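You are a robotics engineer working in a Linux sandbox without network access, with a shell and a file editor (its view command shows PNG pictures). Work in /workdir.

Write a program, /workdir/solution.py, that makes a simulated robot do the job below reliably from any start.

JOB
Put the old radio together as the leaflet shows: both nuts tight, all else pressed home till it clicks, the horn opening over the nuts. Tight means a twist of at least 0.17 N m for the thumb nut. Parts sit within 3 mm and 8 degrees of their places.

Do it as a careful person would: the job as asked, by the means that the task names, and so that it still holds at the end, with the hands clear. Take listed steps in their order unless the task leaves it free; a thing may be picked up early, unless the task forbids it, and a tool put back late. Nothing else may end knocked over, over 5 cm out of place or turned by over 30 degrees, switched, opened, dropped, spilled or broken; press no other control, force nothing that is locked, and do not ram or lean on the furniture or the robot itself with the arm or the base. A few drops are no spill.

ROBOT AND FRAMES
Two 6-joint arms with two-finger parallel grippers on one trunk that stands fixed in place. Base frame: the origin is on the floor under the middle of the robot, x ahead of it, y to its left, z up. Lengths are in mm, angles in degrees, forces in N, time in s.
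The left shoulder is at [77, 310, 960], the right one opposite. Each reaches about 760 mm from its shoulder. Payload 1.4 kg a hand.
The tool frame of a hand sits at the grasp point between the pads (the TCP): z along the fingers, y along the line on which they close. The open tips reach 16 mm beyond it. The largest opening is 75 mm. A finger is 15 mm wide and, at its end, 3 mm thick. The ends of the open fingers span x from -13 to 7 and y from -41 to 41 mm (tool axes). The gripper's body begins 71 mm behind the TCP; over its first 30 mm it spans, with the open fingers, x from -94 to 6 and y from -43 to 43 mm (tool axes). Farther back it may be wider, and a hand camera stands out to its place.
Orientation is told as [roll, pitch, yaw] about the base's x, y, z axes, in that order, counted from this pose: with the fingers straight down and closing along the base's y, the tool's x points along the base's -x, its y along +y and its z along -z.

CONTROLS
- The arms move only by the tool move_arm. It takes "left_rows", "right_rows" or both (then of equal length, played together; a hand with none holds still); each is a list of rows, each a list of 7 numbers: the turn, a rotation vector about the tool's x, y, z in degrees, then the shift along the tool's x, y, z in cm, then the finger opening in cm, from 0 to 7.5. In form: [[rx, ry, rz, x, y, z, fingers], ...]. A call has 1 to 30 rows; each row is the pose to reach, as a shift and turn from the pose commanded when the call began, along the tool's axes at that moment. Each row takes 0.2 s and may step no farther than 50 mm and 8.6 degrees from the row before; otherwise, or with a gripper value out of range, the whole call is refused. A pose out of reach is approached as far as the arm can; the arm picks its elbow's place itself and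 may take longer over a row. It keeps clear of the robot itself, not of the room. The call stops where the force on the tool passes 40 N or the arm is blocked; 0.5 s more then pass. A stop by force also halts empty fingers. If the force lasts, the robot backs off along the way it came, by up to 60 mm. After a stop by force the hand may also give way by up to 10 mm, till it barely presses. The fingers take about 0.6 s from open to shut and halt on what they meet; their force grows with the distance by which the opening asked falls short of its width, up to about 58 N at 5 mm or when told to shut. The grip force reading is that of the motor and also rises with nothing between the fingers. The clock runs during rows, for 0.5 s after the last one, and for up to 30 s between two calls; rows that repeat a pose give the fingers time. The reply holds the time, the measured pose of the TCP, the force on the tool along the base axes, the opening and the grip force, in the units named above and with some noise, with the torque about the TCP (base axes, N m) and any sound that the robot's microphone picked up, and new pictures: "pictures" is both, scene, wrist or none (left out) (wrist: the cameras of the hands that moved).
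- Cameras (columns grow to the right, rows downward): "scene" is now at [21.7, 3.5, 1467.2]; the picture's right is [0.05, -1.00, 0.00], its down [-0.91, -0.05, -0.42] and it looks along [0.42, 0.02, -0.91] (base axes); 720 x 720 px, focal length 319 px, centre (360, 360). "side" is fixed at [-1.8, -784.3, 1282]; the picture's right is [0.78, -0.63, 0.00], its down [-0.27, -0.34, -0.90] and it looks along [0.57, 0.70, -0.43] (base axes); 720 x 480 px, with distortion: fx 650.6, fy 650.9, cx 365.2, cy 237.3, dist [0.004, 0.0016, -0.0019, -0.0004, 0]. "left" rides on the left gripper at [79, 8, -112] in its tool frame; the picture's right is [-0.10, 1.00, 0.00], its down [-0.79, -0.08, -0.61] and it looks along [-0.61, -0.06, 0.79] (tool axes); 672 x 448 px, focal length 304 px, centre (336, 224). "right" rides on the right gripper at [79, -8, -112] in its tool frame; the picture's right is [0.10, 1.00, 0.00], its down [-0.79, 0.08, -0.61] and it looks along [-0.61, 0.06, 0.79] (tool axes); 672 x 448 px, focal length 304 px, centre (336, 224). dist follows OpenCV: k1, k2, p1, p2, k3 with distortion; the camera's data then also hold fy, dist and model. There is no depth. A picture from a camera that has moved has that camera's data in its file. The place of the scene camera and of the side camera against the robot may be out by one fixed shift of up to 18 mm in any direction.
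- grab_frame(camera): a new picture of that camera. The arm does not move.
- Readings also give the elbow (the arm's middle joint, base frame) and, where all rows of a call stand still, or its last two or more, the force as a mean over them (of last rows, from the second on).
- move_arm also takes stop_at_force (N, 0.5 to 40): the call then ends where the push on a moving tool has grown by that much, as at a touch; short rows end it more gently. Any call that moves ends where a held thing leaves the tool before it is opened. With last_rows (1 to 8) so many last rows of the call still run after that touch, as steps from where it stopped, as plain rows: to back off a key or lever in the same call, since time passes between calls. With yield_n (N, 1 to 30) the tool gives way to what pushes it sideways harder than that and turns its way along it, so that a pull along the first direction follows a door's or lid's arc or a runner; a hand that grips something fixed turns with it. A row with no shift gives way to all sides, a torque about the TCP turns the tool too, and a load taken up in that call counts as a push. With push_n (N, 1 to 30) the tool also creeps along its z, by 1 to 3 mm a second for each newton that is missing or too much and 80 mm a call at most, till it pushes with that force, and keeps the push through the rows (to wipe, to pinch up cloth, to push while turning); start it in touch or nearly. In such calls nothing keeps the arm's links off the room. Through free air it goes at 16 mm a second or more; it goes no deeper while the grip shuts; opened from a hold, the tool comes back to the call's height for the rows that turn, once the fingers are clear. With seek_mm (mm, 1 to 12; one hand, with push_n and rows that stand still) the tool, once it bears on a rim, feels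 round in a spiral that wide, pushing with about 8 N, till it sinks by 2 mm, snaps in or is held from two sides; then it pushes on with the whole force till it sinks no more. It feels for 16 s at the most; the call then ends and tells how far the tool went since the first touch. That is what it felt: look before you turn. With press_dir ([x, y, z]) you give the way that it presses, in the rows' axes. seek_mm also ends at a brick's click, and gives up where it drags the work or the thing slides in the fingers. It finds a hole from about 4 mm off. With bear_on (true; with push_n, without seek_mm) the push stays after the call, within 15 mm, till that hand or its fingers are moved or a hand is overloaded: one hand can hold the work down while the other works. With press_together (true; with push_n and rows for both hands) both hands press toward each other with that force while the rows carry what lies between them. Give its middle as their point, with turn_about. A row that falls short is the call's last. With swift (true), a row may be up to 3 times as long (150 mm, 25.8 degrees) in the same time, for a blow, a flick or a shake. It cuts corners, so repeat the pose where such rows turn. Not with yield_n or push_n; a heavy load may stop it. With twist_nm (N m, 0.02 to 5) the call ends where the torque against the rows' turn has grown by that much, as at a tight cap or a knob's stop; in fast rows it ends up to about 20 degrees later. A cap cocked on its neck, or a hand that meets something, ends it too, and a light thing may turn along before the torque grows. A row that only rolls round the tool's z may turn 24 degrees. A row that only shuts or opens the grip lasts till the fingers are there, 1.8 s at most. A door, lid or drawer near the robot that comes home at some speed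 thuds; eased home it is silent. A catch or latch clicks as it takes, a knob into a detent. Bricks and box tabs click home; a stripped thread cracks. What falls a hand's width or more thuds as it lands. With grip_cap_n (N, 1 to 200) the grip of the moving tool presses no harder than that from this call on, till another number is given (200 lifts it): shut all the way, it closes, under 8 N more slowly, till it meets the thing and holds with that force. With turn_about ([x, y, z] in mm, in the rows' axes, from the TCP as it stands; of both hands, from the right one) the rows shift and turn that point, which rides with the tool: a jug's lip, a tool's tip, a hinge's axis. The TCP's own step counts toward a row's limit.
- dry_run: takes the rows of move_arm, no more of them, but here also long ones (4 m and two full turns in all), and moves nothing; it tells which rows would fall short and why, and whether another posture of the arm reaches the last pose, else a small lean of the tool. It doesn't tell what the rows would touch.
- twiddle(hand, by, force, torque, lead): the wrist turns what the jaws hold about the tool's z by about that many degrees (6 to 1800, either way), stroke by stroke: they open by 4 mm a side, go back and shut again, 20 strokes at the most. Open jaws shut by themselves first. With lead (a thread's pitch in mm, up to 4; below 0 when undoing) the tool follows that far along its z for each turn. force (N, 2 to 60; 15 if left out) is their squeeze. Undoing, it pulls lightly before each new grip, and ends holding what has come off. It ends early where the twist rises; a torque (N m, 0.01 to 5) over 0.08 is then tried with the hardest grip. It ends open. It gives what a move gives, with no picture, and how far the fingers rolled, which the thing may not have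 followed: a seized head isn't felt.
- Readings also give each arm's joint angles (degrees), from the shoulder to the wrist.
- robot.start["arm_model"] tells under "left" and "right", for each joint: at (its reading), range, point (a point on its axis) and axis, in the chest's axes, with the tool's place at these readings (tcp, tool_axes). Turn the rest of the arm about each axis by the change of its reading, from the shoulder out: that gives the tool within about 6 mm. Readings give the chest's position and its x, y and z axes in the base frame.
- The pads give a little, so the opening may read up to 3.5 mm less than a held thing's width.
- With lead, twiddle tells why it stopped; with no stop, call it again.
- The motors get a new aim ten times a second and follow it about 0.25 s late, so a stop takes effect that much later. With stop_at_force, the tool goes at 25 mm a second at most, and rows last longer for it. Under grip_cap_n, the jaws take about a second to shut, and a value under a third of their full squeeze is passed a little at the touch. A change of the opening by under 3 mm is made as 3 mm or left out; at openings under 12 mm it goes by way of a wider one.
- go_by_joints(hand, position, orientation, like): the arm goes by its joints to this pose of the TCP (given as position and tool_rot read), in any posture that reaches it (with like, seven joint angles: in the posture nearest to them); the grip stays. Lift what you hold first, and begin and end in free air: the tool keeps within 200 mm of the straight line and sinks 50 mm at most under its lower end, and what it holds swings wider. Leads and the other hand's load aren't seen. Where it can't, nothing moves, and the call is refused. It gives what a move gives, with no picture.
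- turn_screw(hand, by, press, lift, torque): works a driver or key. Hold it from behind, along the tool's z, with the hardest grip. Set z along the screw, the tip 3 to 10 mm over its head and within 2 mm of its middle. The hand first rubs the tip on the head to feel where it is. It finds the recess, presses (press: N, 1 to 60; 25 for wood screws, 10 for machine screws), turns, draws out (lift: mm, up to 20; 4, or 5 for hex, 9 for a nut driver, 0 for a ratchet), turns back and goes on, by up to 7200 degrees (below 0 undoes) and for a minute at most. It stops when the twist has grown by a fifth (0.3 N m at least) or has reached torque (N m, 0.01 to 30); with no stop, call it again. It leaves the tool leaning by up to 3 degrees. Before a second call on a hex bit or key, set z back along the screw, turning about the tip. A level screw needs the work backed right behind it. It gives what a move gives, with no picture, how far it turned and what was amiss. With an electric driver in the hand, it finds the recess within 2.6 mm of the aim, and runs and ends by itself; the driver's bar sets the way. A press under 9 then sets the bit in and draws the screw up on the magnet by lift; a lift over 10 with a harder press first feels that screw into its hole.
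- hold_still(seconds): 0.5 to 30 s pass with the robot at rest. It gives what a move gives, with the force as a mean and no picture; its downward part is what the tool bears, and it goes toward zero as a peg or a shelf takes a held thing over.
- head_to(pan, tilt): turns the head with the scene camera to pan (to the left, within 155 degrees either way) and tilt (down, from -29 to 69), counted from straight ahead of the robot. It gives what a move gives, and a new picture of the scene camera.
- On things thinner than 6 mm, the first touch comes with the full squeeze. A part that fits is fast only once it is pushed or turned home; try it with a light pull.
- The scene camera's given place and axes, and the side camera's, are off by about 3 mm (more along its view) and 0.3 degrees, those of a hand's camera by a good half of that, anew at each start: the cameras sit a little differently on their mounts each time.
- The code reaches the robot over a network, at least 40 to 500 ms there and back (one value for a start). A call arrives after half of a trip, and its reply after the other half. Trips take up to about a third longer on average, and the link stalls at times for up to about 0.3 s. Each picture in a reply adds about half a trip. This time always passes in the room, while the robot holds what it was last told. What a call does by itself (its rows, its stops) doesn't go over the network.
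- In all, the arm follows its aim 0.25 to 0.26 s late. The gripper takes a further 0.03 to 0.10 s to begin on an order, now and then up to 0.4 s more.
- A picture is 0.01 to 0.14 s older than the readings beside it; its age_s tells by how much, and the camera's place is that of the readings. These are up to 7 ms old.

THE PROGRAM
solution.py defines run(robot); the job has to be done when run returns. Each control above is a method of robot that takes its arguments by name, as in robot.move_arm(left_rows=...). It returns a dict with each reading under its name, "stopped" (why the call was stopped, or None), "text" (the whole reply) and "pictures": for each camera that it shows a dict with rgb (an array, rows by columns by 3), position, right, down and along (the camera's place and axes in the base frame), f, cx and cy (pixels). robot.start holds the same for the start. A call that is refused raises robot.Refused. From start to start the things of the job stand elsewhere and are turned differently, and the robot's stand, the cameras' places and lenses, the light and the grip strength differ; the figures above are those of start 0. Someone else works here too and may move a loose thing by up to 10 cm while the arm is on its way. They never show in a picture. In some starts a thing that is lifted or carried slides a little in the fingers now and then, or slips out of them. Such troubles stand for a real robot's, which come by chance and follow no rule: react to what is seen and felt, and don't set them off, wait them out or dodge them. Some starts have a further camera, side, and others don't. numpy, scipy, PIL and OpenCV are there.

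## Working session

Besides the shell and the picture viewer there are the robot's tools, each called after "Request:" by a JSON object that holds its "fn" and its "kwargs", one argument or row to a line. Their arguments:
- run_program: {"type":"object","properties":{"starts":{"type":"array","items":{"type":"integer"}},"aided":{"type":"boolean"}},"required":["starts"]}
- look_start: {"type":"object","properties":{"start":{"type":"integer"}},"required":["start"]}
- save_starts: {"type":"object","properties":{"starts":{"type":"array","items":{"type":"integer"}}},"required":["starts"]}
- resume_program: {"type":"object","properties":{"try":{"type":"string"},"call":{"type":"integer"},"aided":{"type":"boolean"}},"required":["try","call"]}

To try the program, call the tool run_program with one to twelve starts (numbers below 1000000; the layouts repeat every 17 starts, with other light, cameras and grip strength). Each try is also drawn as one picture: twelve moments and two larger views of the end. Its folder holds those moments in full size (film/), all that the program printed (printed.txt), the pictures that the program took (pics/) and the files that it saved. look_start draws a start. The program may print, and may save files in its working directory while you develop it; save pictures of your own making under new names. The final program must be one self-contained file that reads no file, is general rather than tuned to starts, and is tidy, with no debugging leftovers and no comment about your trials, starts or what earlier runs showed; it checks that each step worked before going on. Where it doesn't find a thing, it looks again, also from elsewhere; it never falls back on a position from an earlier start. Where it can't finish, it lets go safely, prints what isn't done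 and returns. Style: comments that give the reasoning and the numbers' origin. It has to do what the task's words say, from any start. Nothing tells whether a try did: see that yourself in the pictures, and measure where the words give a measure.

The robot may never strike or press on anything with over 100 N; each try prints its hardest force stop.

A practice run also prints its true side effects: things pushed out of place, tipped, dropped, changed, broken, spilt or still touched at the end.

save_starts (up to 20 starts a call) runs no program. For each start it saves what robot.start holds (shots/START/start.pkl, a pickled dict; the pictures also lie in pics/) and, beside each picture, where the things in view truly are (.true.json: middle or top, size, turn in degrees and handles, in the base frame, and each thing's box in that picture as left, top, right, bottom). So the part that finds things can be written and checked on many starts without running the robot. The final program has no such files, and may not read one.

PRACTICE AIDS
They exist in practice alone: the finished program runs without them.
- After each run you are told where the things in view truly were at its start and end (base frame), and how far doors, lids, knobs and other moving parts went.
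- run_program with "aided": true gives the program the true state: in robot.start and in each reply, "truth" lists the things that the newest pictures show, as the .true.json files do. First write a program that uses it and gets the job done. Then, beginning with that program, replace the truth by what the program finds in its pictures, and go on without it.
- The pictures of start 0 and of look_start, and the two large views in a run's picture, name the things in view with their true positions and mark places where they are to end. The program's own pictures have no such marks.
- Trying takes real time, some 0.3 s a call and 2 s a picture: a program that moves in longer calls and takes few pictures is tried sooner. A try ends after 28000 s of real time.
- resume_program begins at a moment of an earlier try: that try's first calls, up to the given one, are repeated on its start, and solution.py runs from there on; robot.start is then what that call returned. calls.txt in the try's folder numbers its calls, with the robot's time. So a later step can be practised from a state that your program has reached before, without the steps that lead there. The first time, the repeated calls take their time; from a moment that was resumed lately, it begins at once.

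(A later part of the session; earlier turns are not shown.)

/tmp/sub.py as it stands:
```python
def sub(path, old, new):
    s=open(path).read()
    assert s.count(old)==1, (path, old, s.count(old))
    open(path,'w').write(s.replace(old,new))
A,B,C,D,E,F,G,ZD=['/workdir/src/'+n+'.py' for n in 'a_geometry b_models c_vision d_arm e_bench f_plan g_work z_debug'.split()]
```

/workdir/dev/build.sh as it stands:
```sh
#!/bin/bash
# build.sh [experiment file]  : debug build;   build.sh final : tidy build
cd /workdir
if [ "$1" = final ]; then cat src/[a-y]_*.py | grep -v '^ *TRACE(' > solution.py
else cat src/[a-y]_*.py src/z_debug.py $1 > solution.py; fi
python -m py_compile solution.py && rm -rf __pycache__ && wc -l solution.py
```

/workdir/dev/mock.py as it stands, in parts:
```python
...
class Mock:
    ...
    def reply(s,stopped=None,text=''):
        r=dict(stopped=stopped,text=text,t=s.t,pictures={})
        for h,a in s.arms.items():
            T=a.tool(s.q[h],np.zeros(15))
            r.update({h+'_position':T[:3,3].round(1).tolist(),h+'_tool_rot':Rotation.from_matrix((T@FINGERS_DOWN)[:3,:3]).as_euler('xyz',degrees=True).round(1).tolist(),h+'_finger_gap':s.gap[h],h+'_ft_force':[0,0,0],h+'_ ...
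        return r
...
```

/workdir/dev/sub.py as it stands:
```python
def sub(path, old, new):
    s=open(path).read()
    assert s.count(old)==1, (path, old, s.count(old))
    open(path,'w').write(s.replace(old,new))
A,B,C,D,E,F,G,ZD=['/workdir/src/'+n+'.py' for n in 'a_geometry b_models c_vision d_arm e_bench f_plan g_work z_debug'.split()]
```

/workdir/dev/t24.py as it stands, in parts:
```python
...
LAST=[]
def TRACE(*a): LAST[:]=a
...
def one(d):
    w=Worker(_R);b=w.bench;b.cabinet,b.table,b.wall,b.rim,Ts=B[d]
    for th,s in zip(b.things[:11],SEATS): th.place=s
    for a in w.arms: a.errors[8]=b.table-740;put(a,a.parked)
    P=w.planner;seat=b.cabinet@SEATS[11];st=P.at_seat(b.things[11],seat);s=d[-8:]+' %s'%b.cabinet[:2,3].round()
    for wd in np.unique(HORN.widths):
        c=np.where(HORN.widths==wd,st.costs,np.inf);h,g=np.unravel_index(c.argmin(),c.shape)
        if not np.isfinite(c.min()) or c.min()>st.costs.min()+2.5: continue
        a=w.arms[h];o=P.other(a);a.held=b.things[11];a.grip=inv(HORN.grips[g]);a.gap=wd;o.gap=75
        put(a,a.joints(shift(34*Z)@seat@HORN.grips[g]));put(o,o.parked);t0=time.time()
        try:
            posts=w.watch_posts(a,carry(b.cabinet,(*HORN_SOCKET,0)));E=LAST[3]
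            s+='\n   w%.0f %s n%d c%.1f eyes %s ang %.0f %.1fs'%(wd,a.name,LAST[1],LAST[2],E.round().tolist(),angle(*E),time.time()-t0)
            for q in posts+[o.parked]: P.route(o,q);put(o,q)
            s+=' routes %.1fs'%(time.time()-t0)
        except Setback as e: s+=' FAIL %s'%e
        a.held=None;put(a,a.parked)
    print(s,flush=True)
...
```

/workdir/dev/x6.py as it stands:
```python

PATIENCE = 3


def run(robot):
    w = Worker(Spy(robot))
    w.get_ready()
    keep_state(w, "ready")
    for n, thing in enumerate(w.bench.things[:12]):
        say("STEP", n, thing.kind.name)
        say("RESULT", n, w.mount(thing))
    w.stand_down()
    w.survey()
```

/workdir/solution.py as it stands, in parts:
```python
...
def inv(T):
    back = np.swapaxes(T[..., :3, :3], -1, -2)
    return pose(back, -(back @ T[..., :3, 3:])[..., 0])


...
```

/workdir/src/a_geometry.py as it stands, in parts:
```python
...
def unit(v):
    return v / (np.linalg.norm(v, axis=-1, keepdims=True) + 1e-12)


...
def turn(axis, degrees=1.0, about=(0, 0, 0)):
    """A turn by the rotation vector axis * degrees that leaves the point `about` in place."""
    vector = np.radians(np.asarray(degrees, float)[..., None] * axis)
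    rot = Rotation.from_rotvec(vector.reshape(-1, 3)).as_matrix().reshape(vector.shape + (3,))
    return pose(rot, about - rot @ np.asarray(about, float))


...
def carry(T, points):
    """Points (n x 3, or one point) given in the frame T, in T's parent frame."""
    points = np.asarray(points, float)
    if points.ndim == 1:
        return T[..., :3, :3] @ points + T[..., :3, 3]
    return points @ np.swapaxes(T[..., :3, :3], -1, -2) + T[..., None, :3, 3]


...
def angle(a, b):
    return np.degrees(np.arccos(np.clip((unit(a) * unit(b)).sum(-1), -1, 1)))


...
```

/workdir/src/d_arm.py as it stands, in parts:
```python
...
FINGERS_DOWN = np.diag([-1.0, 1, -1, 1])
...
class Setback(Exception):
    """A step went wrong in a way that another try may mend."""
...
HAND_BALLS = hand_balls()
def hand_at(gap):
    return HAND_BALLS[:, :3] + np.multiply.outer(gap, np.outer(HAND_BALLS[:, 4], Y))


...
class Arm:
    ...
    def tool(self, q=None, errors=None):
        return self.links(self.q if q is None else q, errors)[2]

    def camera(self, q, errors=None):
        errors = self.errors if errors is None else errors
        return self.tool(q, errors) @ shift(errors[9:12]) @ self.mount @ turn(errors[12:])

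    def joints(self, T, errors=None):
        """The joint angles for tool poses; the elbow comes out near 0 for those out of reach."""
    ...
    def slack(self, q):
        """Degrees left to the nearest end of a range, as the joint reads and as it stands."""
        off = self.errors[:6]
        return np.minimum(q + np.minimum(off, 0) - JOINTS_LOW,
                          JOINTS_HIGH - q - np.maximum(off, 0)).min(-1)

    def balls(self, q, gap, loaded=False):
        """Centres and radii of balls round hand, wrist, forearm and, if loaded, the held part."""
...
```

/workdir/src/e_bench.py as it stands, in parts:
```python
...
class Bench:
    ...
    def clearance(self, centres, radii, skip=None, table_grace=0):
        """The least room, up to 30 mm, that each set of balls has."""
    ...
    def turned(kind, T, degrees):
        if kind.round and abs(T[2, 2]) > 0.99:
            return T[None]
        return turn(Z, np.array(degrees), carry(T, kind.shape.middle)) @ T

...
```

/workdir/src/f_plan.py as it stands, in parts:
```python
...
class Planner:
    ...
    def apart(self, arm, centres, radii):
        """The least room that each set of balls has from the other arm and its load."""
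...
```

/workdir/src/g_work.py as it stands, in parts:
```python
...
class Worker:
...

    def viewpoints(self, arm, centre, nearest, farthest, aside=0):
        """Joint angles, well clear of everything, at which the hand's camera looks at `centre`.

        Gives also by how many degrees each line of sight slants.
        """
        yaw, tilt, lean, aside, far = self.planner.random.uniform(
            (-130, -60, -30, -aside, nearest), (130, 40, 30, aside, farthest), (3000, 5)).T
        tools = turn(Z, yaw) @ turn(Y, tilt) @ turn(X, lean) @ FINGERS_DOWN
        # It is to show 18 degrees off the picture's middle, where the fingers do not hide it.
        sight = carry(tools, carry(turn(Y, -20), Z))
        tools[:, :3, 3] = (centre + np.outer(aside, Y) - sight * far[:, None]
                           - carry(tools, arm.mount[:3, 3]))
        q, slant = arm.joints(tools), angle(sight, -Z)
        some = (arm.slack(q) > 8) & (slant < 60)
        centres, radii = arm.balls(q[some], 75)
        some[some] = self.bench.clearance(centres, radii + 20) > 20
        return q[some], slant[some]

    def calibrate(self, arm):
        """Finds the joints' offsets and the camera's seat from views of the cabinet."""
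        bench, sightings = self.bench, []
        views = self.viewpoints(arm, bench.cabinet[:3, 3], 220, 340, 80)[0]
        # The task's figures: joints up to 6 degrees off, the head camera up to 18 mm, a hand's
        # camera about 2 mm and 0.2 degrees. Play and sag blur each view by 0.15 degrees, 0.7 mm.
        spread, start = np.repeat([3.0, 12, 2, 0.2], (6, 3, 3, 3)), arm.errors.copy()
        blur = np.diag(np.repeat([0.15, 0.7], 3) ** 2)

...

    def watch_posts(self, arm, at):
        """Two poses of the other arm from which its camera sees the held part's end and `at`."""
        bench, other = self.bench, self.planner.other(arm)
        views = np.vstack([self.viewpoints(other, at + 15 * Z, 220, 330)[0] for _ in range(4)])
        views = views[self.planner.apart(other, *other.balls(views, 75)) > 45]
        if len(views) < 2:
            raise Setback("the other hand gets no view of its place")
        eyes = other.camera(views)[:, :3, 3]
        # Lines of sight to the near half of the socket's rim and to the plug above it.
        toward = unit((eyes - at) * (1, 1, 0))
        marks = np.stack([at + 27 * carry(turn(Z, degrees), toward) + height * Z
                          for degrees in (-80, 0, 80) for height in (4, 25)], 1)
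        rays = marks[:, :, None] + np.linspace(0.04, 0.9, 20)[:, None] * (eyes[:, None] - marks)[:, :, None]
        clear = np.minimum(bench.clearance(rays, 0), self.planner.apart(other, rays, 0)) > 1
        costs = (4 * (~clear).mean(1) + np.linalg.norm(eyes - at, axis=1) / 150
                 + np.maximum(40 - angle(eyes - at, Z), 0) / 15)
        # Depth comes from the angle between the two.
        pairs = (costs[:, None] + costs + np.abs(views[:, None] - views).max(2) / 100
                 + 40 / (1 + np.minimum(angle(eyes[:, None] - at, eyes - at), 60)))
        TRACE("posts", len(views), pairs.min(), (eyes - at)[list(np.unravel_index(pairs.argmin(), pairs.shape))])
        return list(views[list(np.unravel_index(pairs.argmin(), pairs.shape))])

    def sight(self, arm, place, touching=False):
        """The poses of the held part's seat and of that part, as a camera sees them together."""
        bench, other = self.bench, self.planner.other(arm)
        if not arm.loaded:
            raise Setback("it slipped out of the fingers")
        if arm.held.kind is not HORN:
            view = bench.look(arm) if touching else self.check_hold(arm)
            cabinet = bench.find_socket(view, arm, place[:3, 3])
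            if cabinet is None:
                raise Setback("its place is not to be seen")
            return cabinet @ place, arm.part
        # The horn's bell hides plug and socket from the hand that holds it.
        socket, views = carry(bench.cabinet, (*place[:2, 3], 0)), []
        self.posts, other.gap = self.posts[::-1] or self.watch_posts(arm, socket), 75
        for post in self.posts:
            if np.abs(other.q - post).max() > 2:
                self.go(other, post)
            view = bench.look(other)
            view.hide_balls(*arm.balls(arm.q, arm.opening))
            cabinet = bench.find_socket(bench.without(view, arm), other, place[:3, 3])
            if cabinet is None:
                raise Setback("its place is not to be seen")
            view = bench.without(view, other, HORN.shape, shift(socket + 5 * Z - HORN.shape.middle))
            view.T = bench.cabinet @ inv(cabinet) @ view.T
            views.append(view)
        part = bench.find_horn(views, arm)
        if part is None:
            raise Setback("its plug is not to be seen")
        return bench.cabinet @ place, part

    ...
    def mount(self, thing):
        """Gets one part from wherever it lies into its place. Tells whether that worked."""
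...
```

```bash
cd /workdir; python - <<'EOF'
exec(open('/workdir/dev/sub.py').read())
s=open(G).read()
i=s.index('    def viewpoints(self');j=s.index('    def calibrate(self')
s=s[:i]+'''    def viewpoints(self, arm, centre, nearest, farthest, aside=0, askance=0, count=3000):
        """Joint angles, well clear of everything, at which the hand's camera looks at `centre`.

        aside:   how many mm to the left or right of it they may look instead.
        askance: how many degrees to a side of the picture it may show.
        Gives also by how many degrees each line of sight slants.
        """
        yaw, tilt, lean, aside, askance, far = self.planner.random.uniform(
            (-130, -70, -35, -aside, -askance, nearest), (130, 40, 35, aside, askance, farthest),
            (count, 6)).T
        tools = turn(Z, yaw) @ turn(Y, tilt) @ turn(X, lean) @ FINGERS_DOWN
        # Off the picture's middle, by 18 degrees or to one side, the fingers do not hide it.
        sight = carry(tools @ turn(Y, -20 - 0.6 * np.abs(askance)) @ turn(X, askance), Z)
        tools[:, :3, 3] = (centre + np.outer(aside, Y) - sight * far[:, None]
                           - carry(tools, arm.mount[:3, 3]))
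        q, slant = arm.joints(tools), angle(sight, -Z)
        some = (arm.slack(q) > 8) & (slant < 60 + np.abs(askance) / 3)
        centres, radii = arm.balls(q[some], 75)
        some[some] = self.bench.clearance(centres, radii + 20) > 20
        return q[some], slant[some]

'''+s[j:]
i=s.index('    def watch_posts(self');j=s.index('    def sight(self')
s=s[:i]+'''    def watch_posts(self, arm, at):
        """Two poses of the other arm from which its camera sees the held horn's plug and `at`."""
        bench, other = self.bench, self.planner.other(arm)
        views = self.viewpoints(other, at + 15 * Z, 200, 360, askance=40, count=40000)[0]
        views = views[self.planner.apart(other, *other.balls(views, 75)) > 40][:400]
        if len(views) < 2:
            raise Setback("the other hand gets no view of its place")
        eyes = other.camera(views)[:, :3, 3]
        # Lines of sight to the near half of the socket's rim and to the plug above it.
        toward = unit((eyes - at) * (1, 1, 0))
        marks = np.stack([at + 27 * carry(turn(Z, degrees), toward) + height * Z
                          for degrees in (-80, 0, 80) for height in (4, 25, 45)], 1)
        shares = np.linspace(0.04, 0.85, 24)[:, None]
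        rays = (1 - shares) * marks[:, :, None] + shares * eyes[:, None, None]
        clear = np.minimum(bench.clearance(rays, 0), self.planner.apart(other, rays, 0)) > 1
        own = carry(inv(other.tool(views)), rays.reshape(len(views), -1, 3)).reshape(-1, 3)
        own = np.min([np.linalg.norm(own - ball, axis=1) - radius
                      for ball, radius in zip(hand_at(75), HAND_BALLS[:, 3]) if ball[0] < 20], 0)
        clear &= own.reshape(rays.shape[:3]).min(2) > 6
        costs = (6 * (~clear).mean(1) + np.linalg.norm(eyes - at, axis=1) / 150
                 + np.abs(angle(eyes - at, Z) - 52) / 25)
        # Depth comes from the angle between the two.
        pairs = (costs[:, None] + costs + np.abs(views[:, None] - views).max(2) / 100
                 + 60 / (1 + np.minimum(angle(eyes[:, None] - at, eyes - at), 60)))
        pair = list(np.unravel_index(pairs.argmin(), pairs.shape))
        TRACE("posts", len(views), pairs.min(), (eyes - at)[pair], clear[pair].mean(1))
        return list(views[pair])

'''+s[j:]
open(G,'w').write(s)
s=open('dev/t24.py').read().replace("ang %.0f %.1fs'","ang %.0f clear %s %.1fs'").replace("angle(*E),time","angle(*E),LAST[4],time");open('dev/t24.py','w').write(s)
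EOF
python dev/t24.py
```

```text
_start10 [540.   9.]
   w14 right n338 c6.7 eyes [[-149.0, 231.0, 200.0], [-294.0, 26.0, 119.0]] ang 47 clear [1. 1.] 0.6s routes 0.8s
   w16 right n373 c6.6 eyes [[-141.0, 263.0, 216.0], [-269.0, 18.0, 204.0]] ang 46 clear [1. 1.] 0.6s routes 0.7s
   w22 right n136 c6.9 eyes [[-121.0, 194.0, 228.0], [-218.0, 92.0, 180.0]] ang 28 clear [1. 1.] 0.3s routes 0.6s
   w26 right n231 c7.1 eyes [[-142.0, 245.0, 232.0], [-291.0, 84.0, 125.0]] ang 41 clear [1. 1.] 0.4s routes 0.7s
_start17 [591. -36.]
   w26 right n157 c7.3 eyes [[-108.0, 243.0, 234.0], [-257.0, 138.0, 186.0]] ang 31 clear [1. 1.] 0.2s routes 0.3s
_start15 [536.  57.]
   w14 right n400 c6.7 eyes [[-149.0, 231.0, 200.0], [-294.0, 26.0, 119.0]] ang 47 clear [1. 1.] 0.8s routes 1.1s
   w16 right n400 c6.6 eyes [[-137.0, 220.0, 211.0], [-269.0, 18.0, 204.0]] ang 42 clear [1. 1.] 0.8s routes 0.9s
   w26 right n372 c6.6 eyes [[-128.0, 229.0, 188.0], [-292.0, 2.0, 108.0]] ang 55 clear [1. 1.] 0.7s routes 1.5s
_start18 [528. -48.]
   w14 right n246 c6.8 eyes [[-276.0, 12.0, 192.0], [-151.0, 239.0, 175.0]] ang 46 clear [1. 1.] 0.4s routes 0.5s
   w22 right n123 c7.4 eyes [[-138.0, 252.0, 219.0], [-258.0, 134.0, 134.0]] ang 31 clear [1. 1.] 0.3s routes 0.6s
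   w26 right n178 c7.1 eyes [[-127.0, 234.0, 207.0], [-263.0, 124.0, 145.0]] ang 32 clear [1. 1.] 0.3s routes 0.5s
_start20 [531. -29.]
   w14 right n280 c6.8 eyes [[-276.0, 12.0, 192.0], [-151.0, 239.0, 175.0]] ang 46 clear [1. 1.] 0.4s routes 0.5s
   w22 right n130 c7.4 eyes [[-146.0, 249.0, 199.0], [-242.0, 131.0, 139.0]] ang 28 clear [1. 1.] 0.3s routes 0.8s
   w26 right n188 c7.1 eyes [[-231.0, 116.0, 188.0], [-127.0, 234.0, 207.0]] ang 28 clear [1. 1.] 0.4s routes 0.4s
_start21 [594. -94.]
   w26 right n69 c7.7 eyes [[-146.0, 262.0, 207.0], [-268.0, 95.0, 176.0]] ang 34 clear [1. 1.] 0.1s routes 0.2s
_start22 [528. -91.]
   w22 right n96 c7.6 eyes [[-108.0, 243.0, 234.0], [-201.0, 157.0, 191.0]] ang 22 clear [1. 1.] 0.2s routes 0.3s
   w26 right n135 c7.3 eyes [[-174.0, 227.0, 184.0], [-276.0, 46.0, 189.0]] ang 36 clear [1. 1.] 0.3s routes 0.3s
_start19 [531.  33.]
   w14 left n400 c6.2 eyes [[-272.0, -17.0, 127.0], [-141.0, -189.0, 192.0]] ang 44 clear [1. 1.] 0.7s routes 1.1s
   w16 left n342 c7.3 eyes [[-178.0, -163.0, 187.0], [23.0, -257.0, 259.0]] ang 39 clear [1.   0.89] 0.6s routes 1.0s
   w19 left n70 c8.4 eyes [[-268.0, -151.0, 133.0], [-111.0, -138.0, 288.0]] ang 38 clear [0.89 1.  ] 0.4s routes 0.6s
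   w22 left n282 c7.0 eyes [[-232.0, -67.0, 179.0], [-149.0, -232.0, 221.0]] ang 32 clear [1. 1.] 0.5s routes 0.7s
   w26 left n268 c7.1 eyes [[-169.0, -211.0, 214.0], [-255.0, -81.0, 152.0]] ang 29 clear [1. 1.] 0.5s routes 0.6s
_start24 [586.  23.]
   w26 right n232 c7.1 eyes [[-266.0, 95.0, 210.0], [-117.0, 211.0, 224.0]] ang 32 clear [1. 1.] 0.4s routes 0.4s
_start23 [535. -38.]
   w14 right n252 c6.8 eyes [[-276.0, 12.0, 192.0], [-151.0, 239.0, 175.0]] ang 46 clear [1. 1.] 0.4s routes 0.5s
   w22 right n119 c7.4 eyes [[-146.0, 249.0, 199.0], [-244.0, 136.0, 141.0]] ang 27 clear [1. 1.] 0.3s routes 0.7s
   w26 right n192 c7.2 eyes [[-146.0, 233.0, 169.0], [-262.0, 49.0, 199.0]] ang 39 clear [1. 1.] 0.4s routes 0.4s
_start26 [527. -14.]
   w14 right n294 c6.8 eyes [[-276.0, 12.0, 192.0], [-151.0, 239.0, 175.0]] ang 46 clear [1. 1.] 0.6s routes 0.7s
   w22 right n129 c7.4 eyes [[-146.0, 249.0, 199.0], [-242.0, 131.0, 139.0]] ang 28 clear [1. 1.] 0.4s routes 0.8s
   w26 right n213 c7.0 eyes [[-155.0, 229.0, 207.0], [-262.0, 49.0, 199.0]] ang 36 clear [1. 1.] 0.4s routes 0.5s
_start25 [543.   4.]
   w14 right n325 c6.7 eyes [[-149.0, 231.0, 200.0], [-294.0, 26.0, 119.0]] ang 47 clear [1. 1.] 0.6s routes 0.9s
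   w16 right n361 c6.6 eyes [[-141.0, 263.0, 216.0], [-269.0, 18.0, 204.0]] ang 46 clear [1. 1.] 0.6s routes 0.7s
   w22 right n135 c6.9 eyes [[-121.0, 194.0, 228.0], [-218.0, 92.0, 180.0]] ang 28 clear [1. 1.] 0.4s routes 0.7s
   w26 right n227 c7.1 eyes [[-142.0, 245.0, 232.0], [-291.0, 84.0, 125.0]] ang 41 clear [1. 1.] 0.4s routes 0.8s
_start28 [581.  63.]
   w26 right n270 c6.8 eyes [[-117.0, 211.0, 224.0], [-257.0, 74.0, 163.0]] ang 37 clear [1. 1.] 0.5s routes 0.5s
_start29 [533. -84.]
   w22 right n97 c7.6 eyes [[-108.0, 243.0, 234.0], [-201.0, 157.0, 191.0]] ang 22 clear [1. 1.] 0.2s routes 0.3s
   w26 right n142 c7.3 eyes [[-174.0, 227.0, 184.0], [-276.0, 46.0, 189.0]] ang 36 clear [1. 1.] 0.2s routes 0.3s
_start31 [543.  55.]
   w14 right n400 c6.7 eyes [[-149.0, 231.0, 200.0], [-294.0, 26.0, 119.0]] ang 47 clear [1. 1.] 0.7s routes 1.0s
   w16 right n400 c6.6 eyes [[-266.0, -52.0, 171.0], [-179.0, 210.0, 198.0]] ang 50 clear [1. 1.] 0.7s routes 0.9s
   w26 right n334 c6.7 eyes [[-143.0, 219.0, 191.0], [-240.0, 87.0, 159.0]] ang 31 clear [1. 1.] 0.7s routes 0.8s
_start33 [538.  19.]
   w14 right n350 c6.7 eyes [[-149.0, 231.0, 200.0], [-294.0, 26.0, 119.0]] ang 47 clear [1. 1.] 0.6s routes 0.9s
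   w16 right n396 c6.6 eyes [[-137.0, 220.0, 211.0], [-268.0, 63.0, 116.0]] ang 41 clear [1. 1.] 0.6s routes 0.9s
   w22 right n125 c7.1 eyes [[-139.0, 252.0, 182.0], [-334.0, 39.0, 128.0]] ang 50 clear [1. 1.] 0.3s routes 0.9s
   w26 right n266 c6.9 eyes [[-131.0, 232.0, 220.0], [-313.0, 58.0, 154.0]] ang 44 clear [1. 1.] 0.5s routes 0.9s
```

```bash
cd /workdir; python - <<'EOF'
s=open('dev/mock.py').read()
s=s.replace("h+'_wrist_torque':[0,0,0]","h+'_wrist_torque':[0,0,.4*(h in s.held and s.turned.get(s.held[h][0],0)>500)]")
open('dev/mock.py','w').write(s)
EOF
dev/build.sh dev/x6.py; (timeout 570 python dev/mock.py 20 > /tmp/m20.txt 2>&1 &); timeout 570 python dev/mock.py 17 > /tmp/m17.txt 2>&1; tail -20 /tmp/m20.txt /tmp/m17.txt; grep -E "STEP|RESULT|SETBACK" /tmp/mock20/log.txt /tmp/mock17/log.txt
```

```text
2417 solution.pytail: option used in invalid context -- 2
```

```bash
cd /workdir; cat /tmp/m20.txt; cat /tmp/m17.txt; ls /tmp/mock20 /tmp/mock17; tail -n 12 /tmp/mock20/log.txt
```

```text
Traceback (most recent call last):
  File "/workdir/dev/mock.py", line 71, in <module>
    runpy.run_path('/workdir/solution.py')['run'](m)
    ~~~~~~~~~~~~~~~~~~~~~~~~~~~~~~~~~~~~~~~~~~~~~^^^
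  File "/workdir/solution.py", line 2411, in run
    w.get_ready()
    ~~~~~~~~~~~^^
  File "/workdir/solution.py", line 1721, in get_ready
    self.calibrate(arm)
    ~~~~~~~~~~~~~~^^^^^
  File "/workdir/solution.py", line 1786, in calibrate
    raise Setback(f"the {arm.name} hand's camera does not find the cabinet")
<run_path>.Setback: the right hand's camera does not find the cabinet
Traceback (most recent call last):
  File "/workdir/dev/mock.py", line 71, in <module>
    runpy.run_path('/workdir/solution.py')['run'](m)
    ~~~~~~~~~~~~~~~~~~~~~~~~~~~~~~~~~~~~~~~~~~~~~^^^
  File "/workdir/solution.py", line 2411, in run
    w.get_ready()
    ~~~~~~~~~~~^^
  File "/workdir/solution.py", line 1721, in get_ready
    self.calibrate(arm)
    ~~~~~~~~~~~~~~^^^^^
  File "/workdir/solution.py", line 1786, in calibrate
    raise Setback(f"the {arm.name} hand's camera does not find the cabinet")
<run_path>.Setback: the right hand's camera does not find the cabinet
/tmp/mock17:
log.txt
looks
o
replies.txt

/tmp/mock20:
log.txt
looks
o
replies.txt
  39.5    look 55
  40.3    calibration #26 0.49 4.50 [530.6 -25.7 812. ] z [-0.0, 0.0, 1.0]
  40.9    look 57
  41.8    calibration #27 0.60 4.50 [532.1 -26.3 814.1] z [0.02, 0.01, 1.0]
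  42.4    look 59
  43.2    calibration #28 0.72 4.50 [533.1 -24.3 810.5] z [-0.01, 0.01, 1.0]
  43.3    errors right [ 0.9 -1.8  0.1  1.7  0.8 -0.5 -4.2 -2.2  4.5  0.1  0.  -0.2 -0.   0.   0. ] rms 0.02
  43.9    look 61
  44.7    calibration #29 0.51 1.24 [515.  -16.9 830. ] z [0.02, -0.0, 1.0]
  45.2    look 63
  46.0    calibration #30 0.75 1.25 [521.4 -15.5 823.3] z [0.0, -0.01, 1.0]
  46.0    errors right [ -0.1   0.2   1.1  -1.    0.7  -1.2 -16.    1.9  23.9   1.8  -0.8  -0.2  -0.3   0.1   0.1] rms 0.58
```

```bash
cd /workdir; grep -h calibration runs/015_*/log.txt | awk '{print $4}' | sort -n | tr '\n' ' '; sed -i "s#runpy.run_path('/workdir/solution.py')#open('s.py','w').write(open('/workdir/solution.py').read().replace('if found > 0.7:','if found > 0.45:'));runpy.run_path('s.py')#" dev/mock.py; (timeout 570 python dev/mock.py 20 > /tmp/m20.txt 2>&1 &); timeout 570 python dev/mock.py 17 > /tmp/m17.txt 2>&1; cat /tmp/m20.txt /tmp/m17.txt | tail -n 40; grep -E "STEP|RESULT|SETBACK" /tmp/mock20/log.txt /tmp/mock17/log.txt
```

```text
0.71 0.73 0.76 0.76 0.76 0.77 0.77 0.78 0.79 0.79 0.80 0.81 0.81 0.81 0.82 0.82 0.83 0.83 0.83 0.84 0.84 0.85 0.85 0.86 0.86 0.86 0.87 0.87 0.87 0.87 0.88 0.88 0.88 0.88 0.88 0.88 0.88 0.88 0.88 0.89 0.89 0.89 0.89 0.89 0.89 0.90 0.90 0.90 0.91 0.91 0.91 0.92 0.92 0.92 0.92 0.94 link: the fingers did not close on it as they should
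link: the fingers did not close on it as they should
link: it is not where it was
link: it is not where it was
thumb nut: it does not take to its thread
thumb nut: it does not take to its thread
thumb nut: it does not take to its thread
thumb nut: it does not take to its thread
thumb nut: it does not take to its thread
thumb nut: it is not where it was
thumb nut: its place is not to be seen
thumb nut: it is not where it was
brown knob: its place is not to be seen
horn: it is not where it was
horn: the way is out of reach
horn: its plug is not to be seen
horn: it is not where it was
done 1882.1999999999998
thumb nut: it does not take to its thread
thumb nut: it does not take to its thread
thumb nut: it does not take to its thread
thumb nut: no hand can take it as it lies
horn: it is not where it was
horn: the way is out of reach
horn: its plug is not to be seen
horn: its plug is not to be seen
done 1922.9999999999968
/tmp/mock20/log.txt:  28.3 STEP 0 link
/tmp/mock20/log.txt:  33.0   SETBACK the fingers did not close on it as they should
/tmp/mock20/log.txt:  38.2   SETBACK the fingers did not close on it as they should
/tmp/mock20/log.txt:  45.0   SETBACK it is not where it was
/tmp/mock20/log.txt:  50.2   SETBACK it is not where it was
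/tmp/mock20/log.txt:  50.2 RESULT 0 False
/tmp/mock20/log.txt:  50.2 STEP 1 thumb nut
/tmp/mock20/log.txt:  64.6   SETBACK it does not take to its thread
/tmp/mock20/log.txt:  79.3   SETBACK it does not take to its thread
/tmp/mock20/log.txt:  95.8   SETBACK it does not take to its thread
/tmp/mock20/log.txt: 116.9   SETBACK it does not take to its thread
/tmp/mock20/log.txt: 116.9 RESULT 1 False
/tmp/mock20/log.txt: 116.9 STEP 2 thumb nut
/tmp/mock20/log.txt: 135.2   SETBACK it does not take to its thread
/tmp/mock20/log.txt: 141.1   SETBACK it is not where it was
/tmp/mock20/log.txt: 148.4   SETBACK its place is not to be seen
/tmp/mock20/log.txt: 153.6   SETBACK it is not where it was
/tmp/mock20/log.txt: 153.6 RESULT 2 False
/tmp/mock20/log.txt: 153.6 STEP 3 brown knob
/tmp/mock20/log.txt: 163.2   SETBACK its place is not to be seen
/tmp/mock20/log.txt: 173.1 RESULT 3 True
/tmp/mock20/log.txt: 173.1 STEP 4 cream knob
/tmp/mock20/log.txt: 182.1 RESULT 4 True
/tmp/mock20/log.txt: 182.1 STEP 5 red valve
/tmp/mock20/log.txt: 190.2 RESULT 5 True
/tmp/mock20/log.txt: 190.2 STEP 6 silver valve
/tmp/mock20/log.txt: 199.4 RESULT 6 True
/tmp/mock20/log.txt: 199.4 STEP 7 gold valve
/tmp/mock20/log.txt: 210.5 RESULT 7 True
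/tmp/mock20/log.txt: 210.5 STEP 8 silver valve
/tmp/mock20/log.txt: 224.4 RESULT 8 True
/tmp/mock20/log.txt: 224.4 STEP 9 green coil
/tmp/mock20/log.txt: 241.6 RESULT 9 True
/tmp/mock20/log.txt: 241.6 STEP 10 blue coil
/tmp/mock20/log.txt: 268.0 RESULT 10 True
/tmp/mock20/log.txt: 268.0 STEP 11 horn
/tmp/mock20/log.txt: 273.1   SETBACK it is not where it was
/tmp/mock20/log.txt: 284.3   SETBACK the way is out of reach
/tmp/mock20/log.txt: 303.3   SETBACK its plug is not to be seen
/tmp/mock20/log.txt: 313.7   SETBACK it is not where it was
/tmp/mock20/log.txt: 313.7 RESULT 11 False
/tmp/mock17/log.txt:  28.3 STEP 0 link
/tmp/mock17/log.txt:  40.1 RESULT 0 True
/tmp/mock17/log.txt:  40.1 STEP 1 thumb nut
/tmp/mock17/log.txt:  56.2   SETBACK it does not take to its thread
/tmp/mock17/log.txt: 122.2 RESULT 1 False
/tmp/mock17/log.txt: 122.2 STEP 2 thumb nut
/tmp/mock17/log.txt: 137.9   SETBACK it does not take to its thread
/tmp/mock17/log.txt: 152.6   SETBACK it does not take to its thread
/tmp/mock17/log.txt: 171.0   SETBACK no hand can take it as it lies
/tmp/mock17/log.txt: 171.0 RESULT 2 False
/tmp/mock17/log.txt: 171.0 STEP 3 brown knob
/tmp/mock17/log.txt: 183.7 RESULT 3 True
/tmp/mock17/log.txt: 183.7 STEP 4 cream knob
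/tmp/mock17/log.txt: 196.5 RESULT 4 True
/tmp/mock17/log.txt: 196.5 STEP 5 red valve
/tmp/mock17/log.txt: 207.4 RESULT 5 True
/tmp/mock17/log.txt: 207.4 STEP 6 silver valve
/tmp/mock17/log.txt: 223.7 RESULT 6 True
/tmp/mock17/log.txt: 223.7 STEP 7 gold valve
/tmp/mock17/log.txt: 237.8 RESULT 7 True
/tmp/mock17/log.txt: 237.8 STEP 8 silver valve
/tmp/mock17/log.txt: 253.1 RESULT 8 True
/tmp/mock17/log.txt: 253.1 STEP 9 green coil
/tmp/mock17/log.txt: 269.1 RESULT 9 True
/tmp/mock17/log.txt: 269.1 STEP 10 blue coil
/tmp/mock17/log.txt: 281.7 RESULT 10 True
/tmp/mock17/log.txt: 281.7 STEP 11 horn
/tmp/mock17/log.txt: 295.7   SETBACK it is not where it was
/tmp/mock17/log.txt: 326.1   SETBACK the way is out of reach
/tmp/mock17/log.txt: 348.0   SETBACK its plug is not to be seen
/tmp/mock17/log.txt: 370.4   SETBACK its plug is not to be seen
/tmp/mock17/log.txt: 370.4 RESULT 11 False
```

```bash
cd /workdir && ls && wc -l src/* && cat dev/x6.py && cat dev/build.sh
```

```text
dev
pics
runs
shots
solution.py
src
start0
v
   275 src/a_geometry.py
   195 src/b_models.py
   269 src/c_vision.py
   282 src/d_arm.py
   373 src/e_bench.py
   285 src/f_plan.py
   591 src/g_work.py
   134 src/z_debug.py
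  2404 total

PATIENCE = 3


def run(robot):
    w = Worker(Spy(robot))
    w.get_ready()
    keep_state(w, "ready")
    for n, thing in enumerate(w.bench.things[:12]):
        say("STEP", n, thing.kind.name)
        say("RESULT", n, w.mount(thing))
    w.stand_down()
    w.survey()
#!/bin/bash
# build.sh [experiment file]  : debug build;   build.sh final : tidy build
cd /workdir
if [ "$1" = final ]; then cat src/[a-y]_*.py | grep -v '^ *TRACE(' > solution.py
else cat src/[a-y]_*.py src/z_debug.py $1 > solution.py; fi
python -m py_compile solution.py && rm -rf __pycache__ && wc -l solution.py
```

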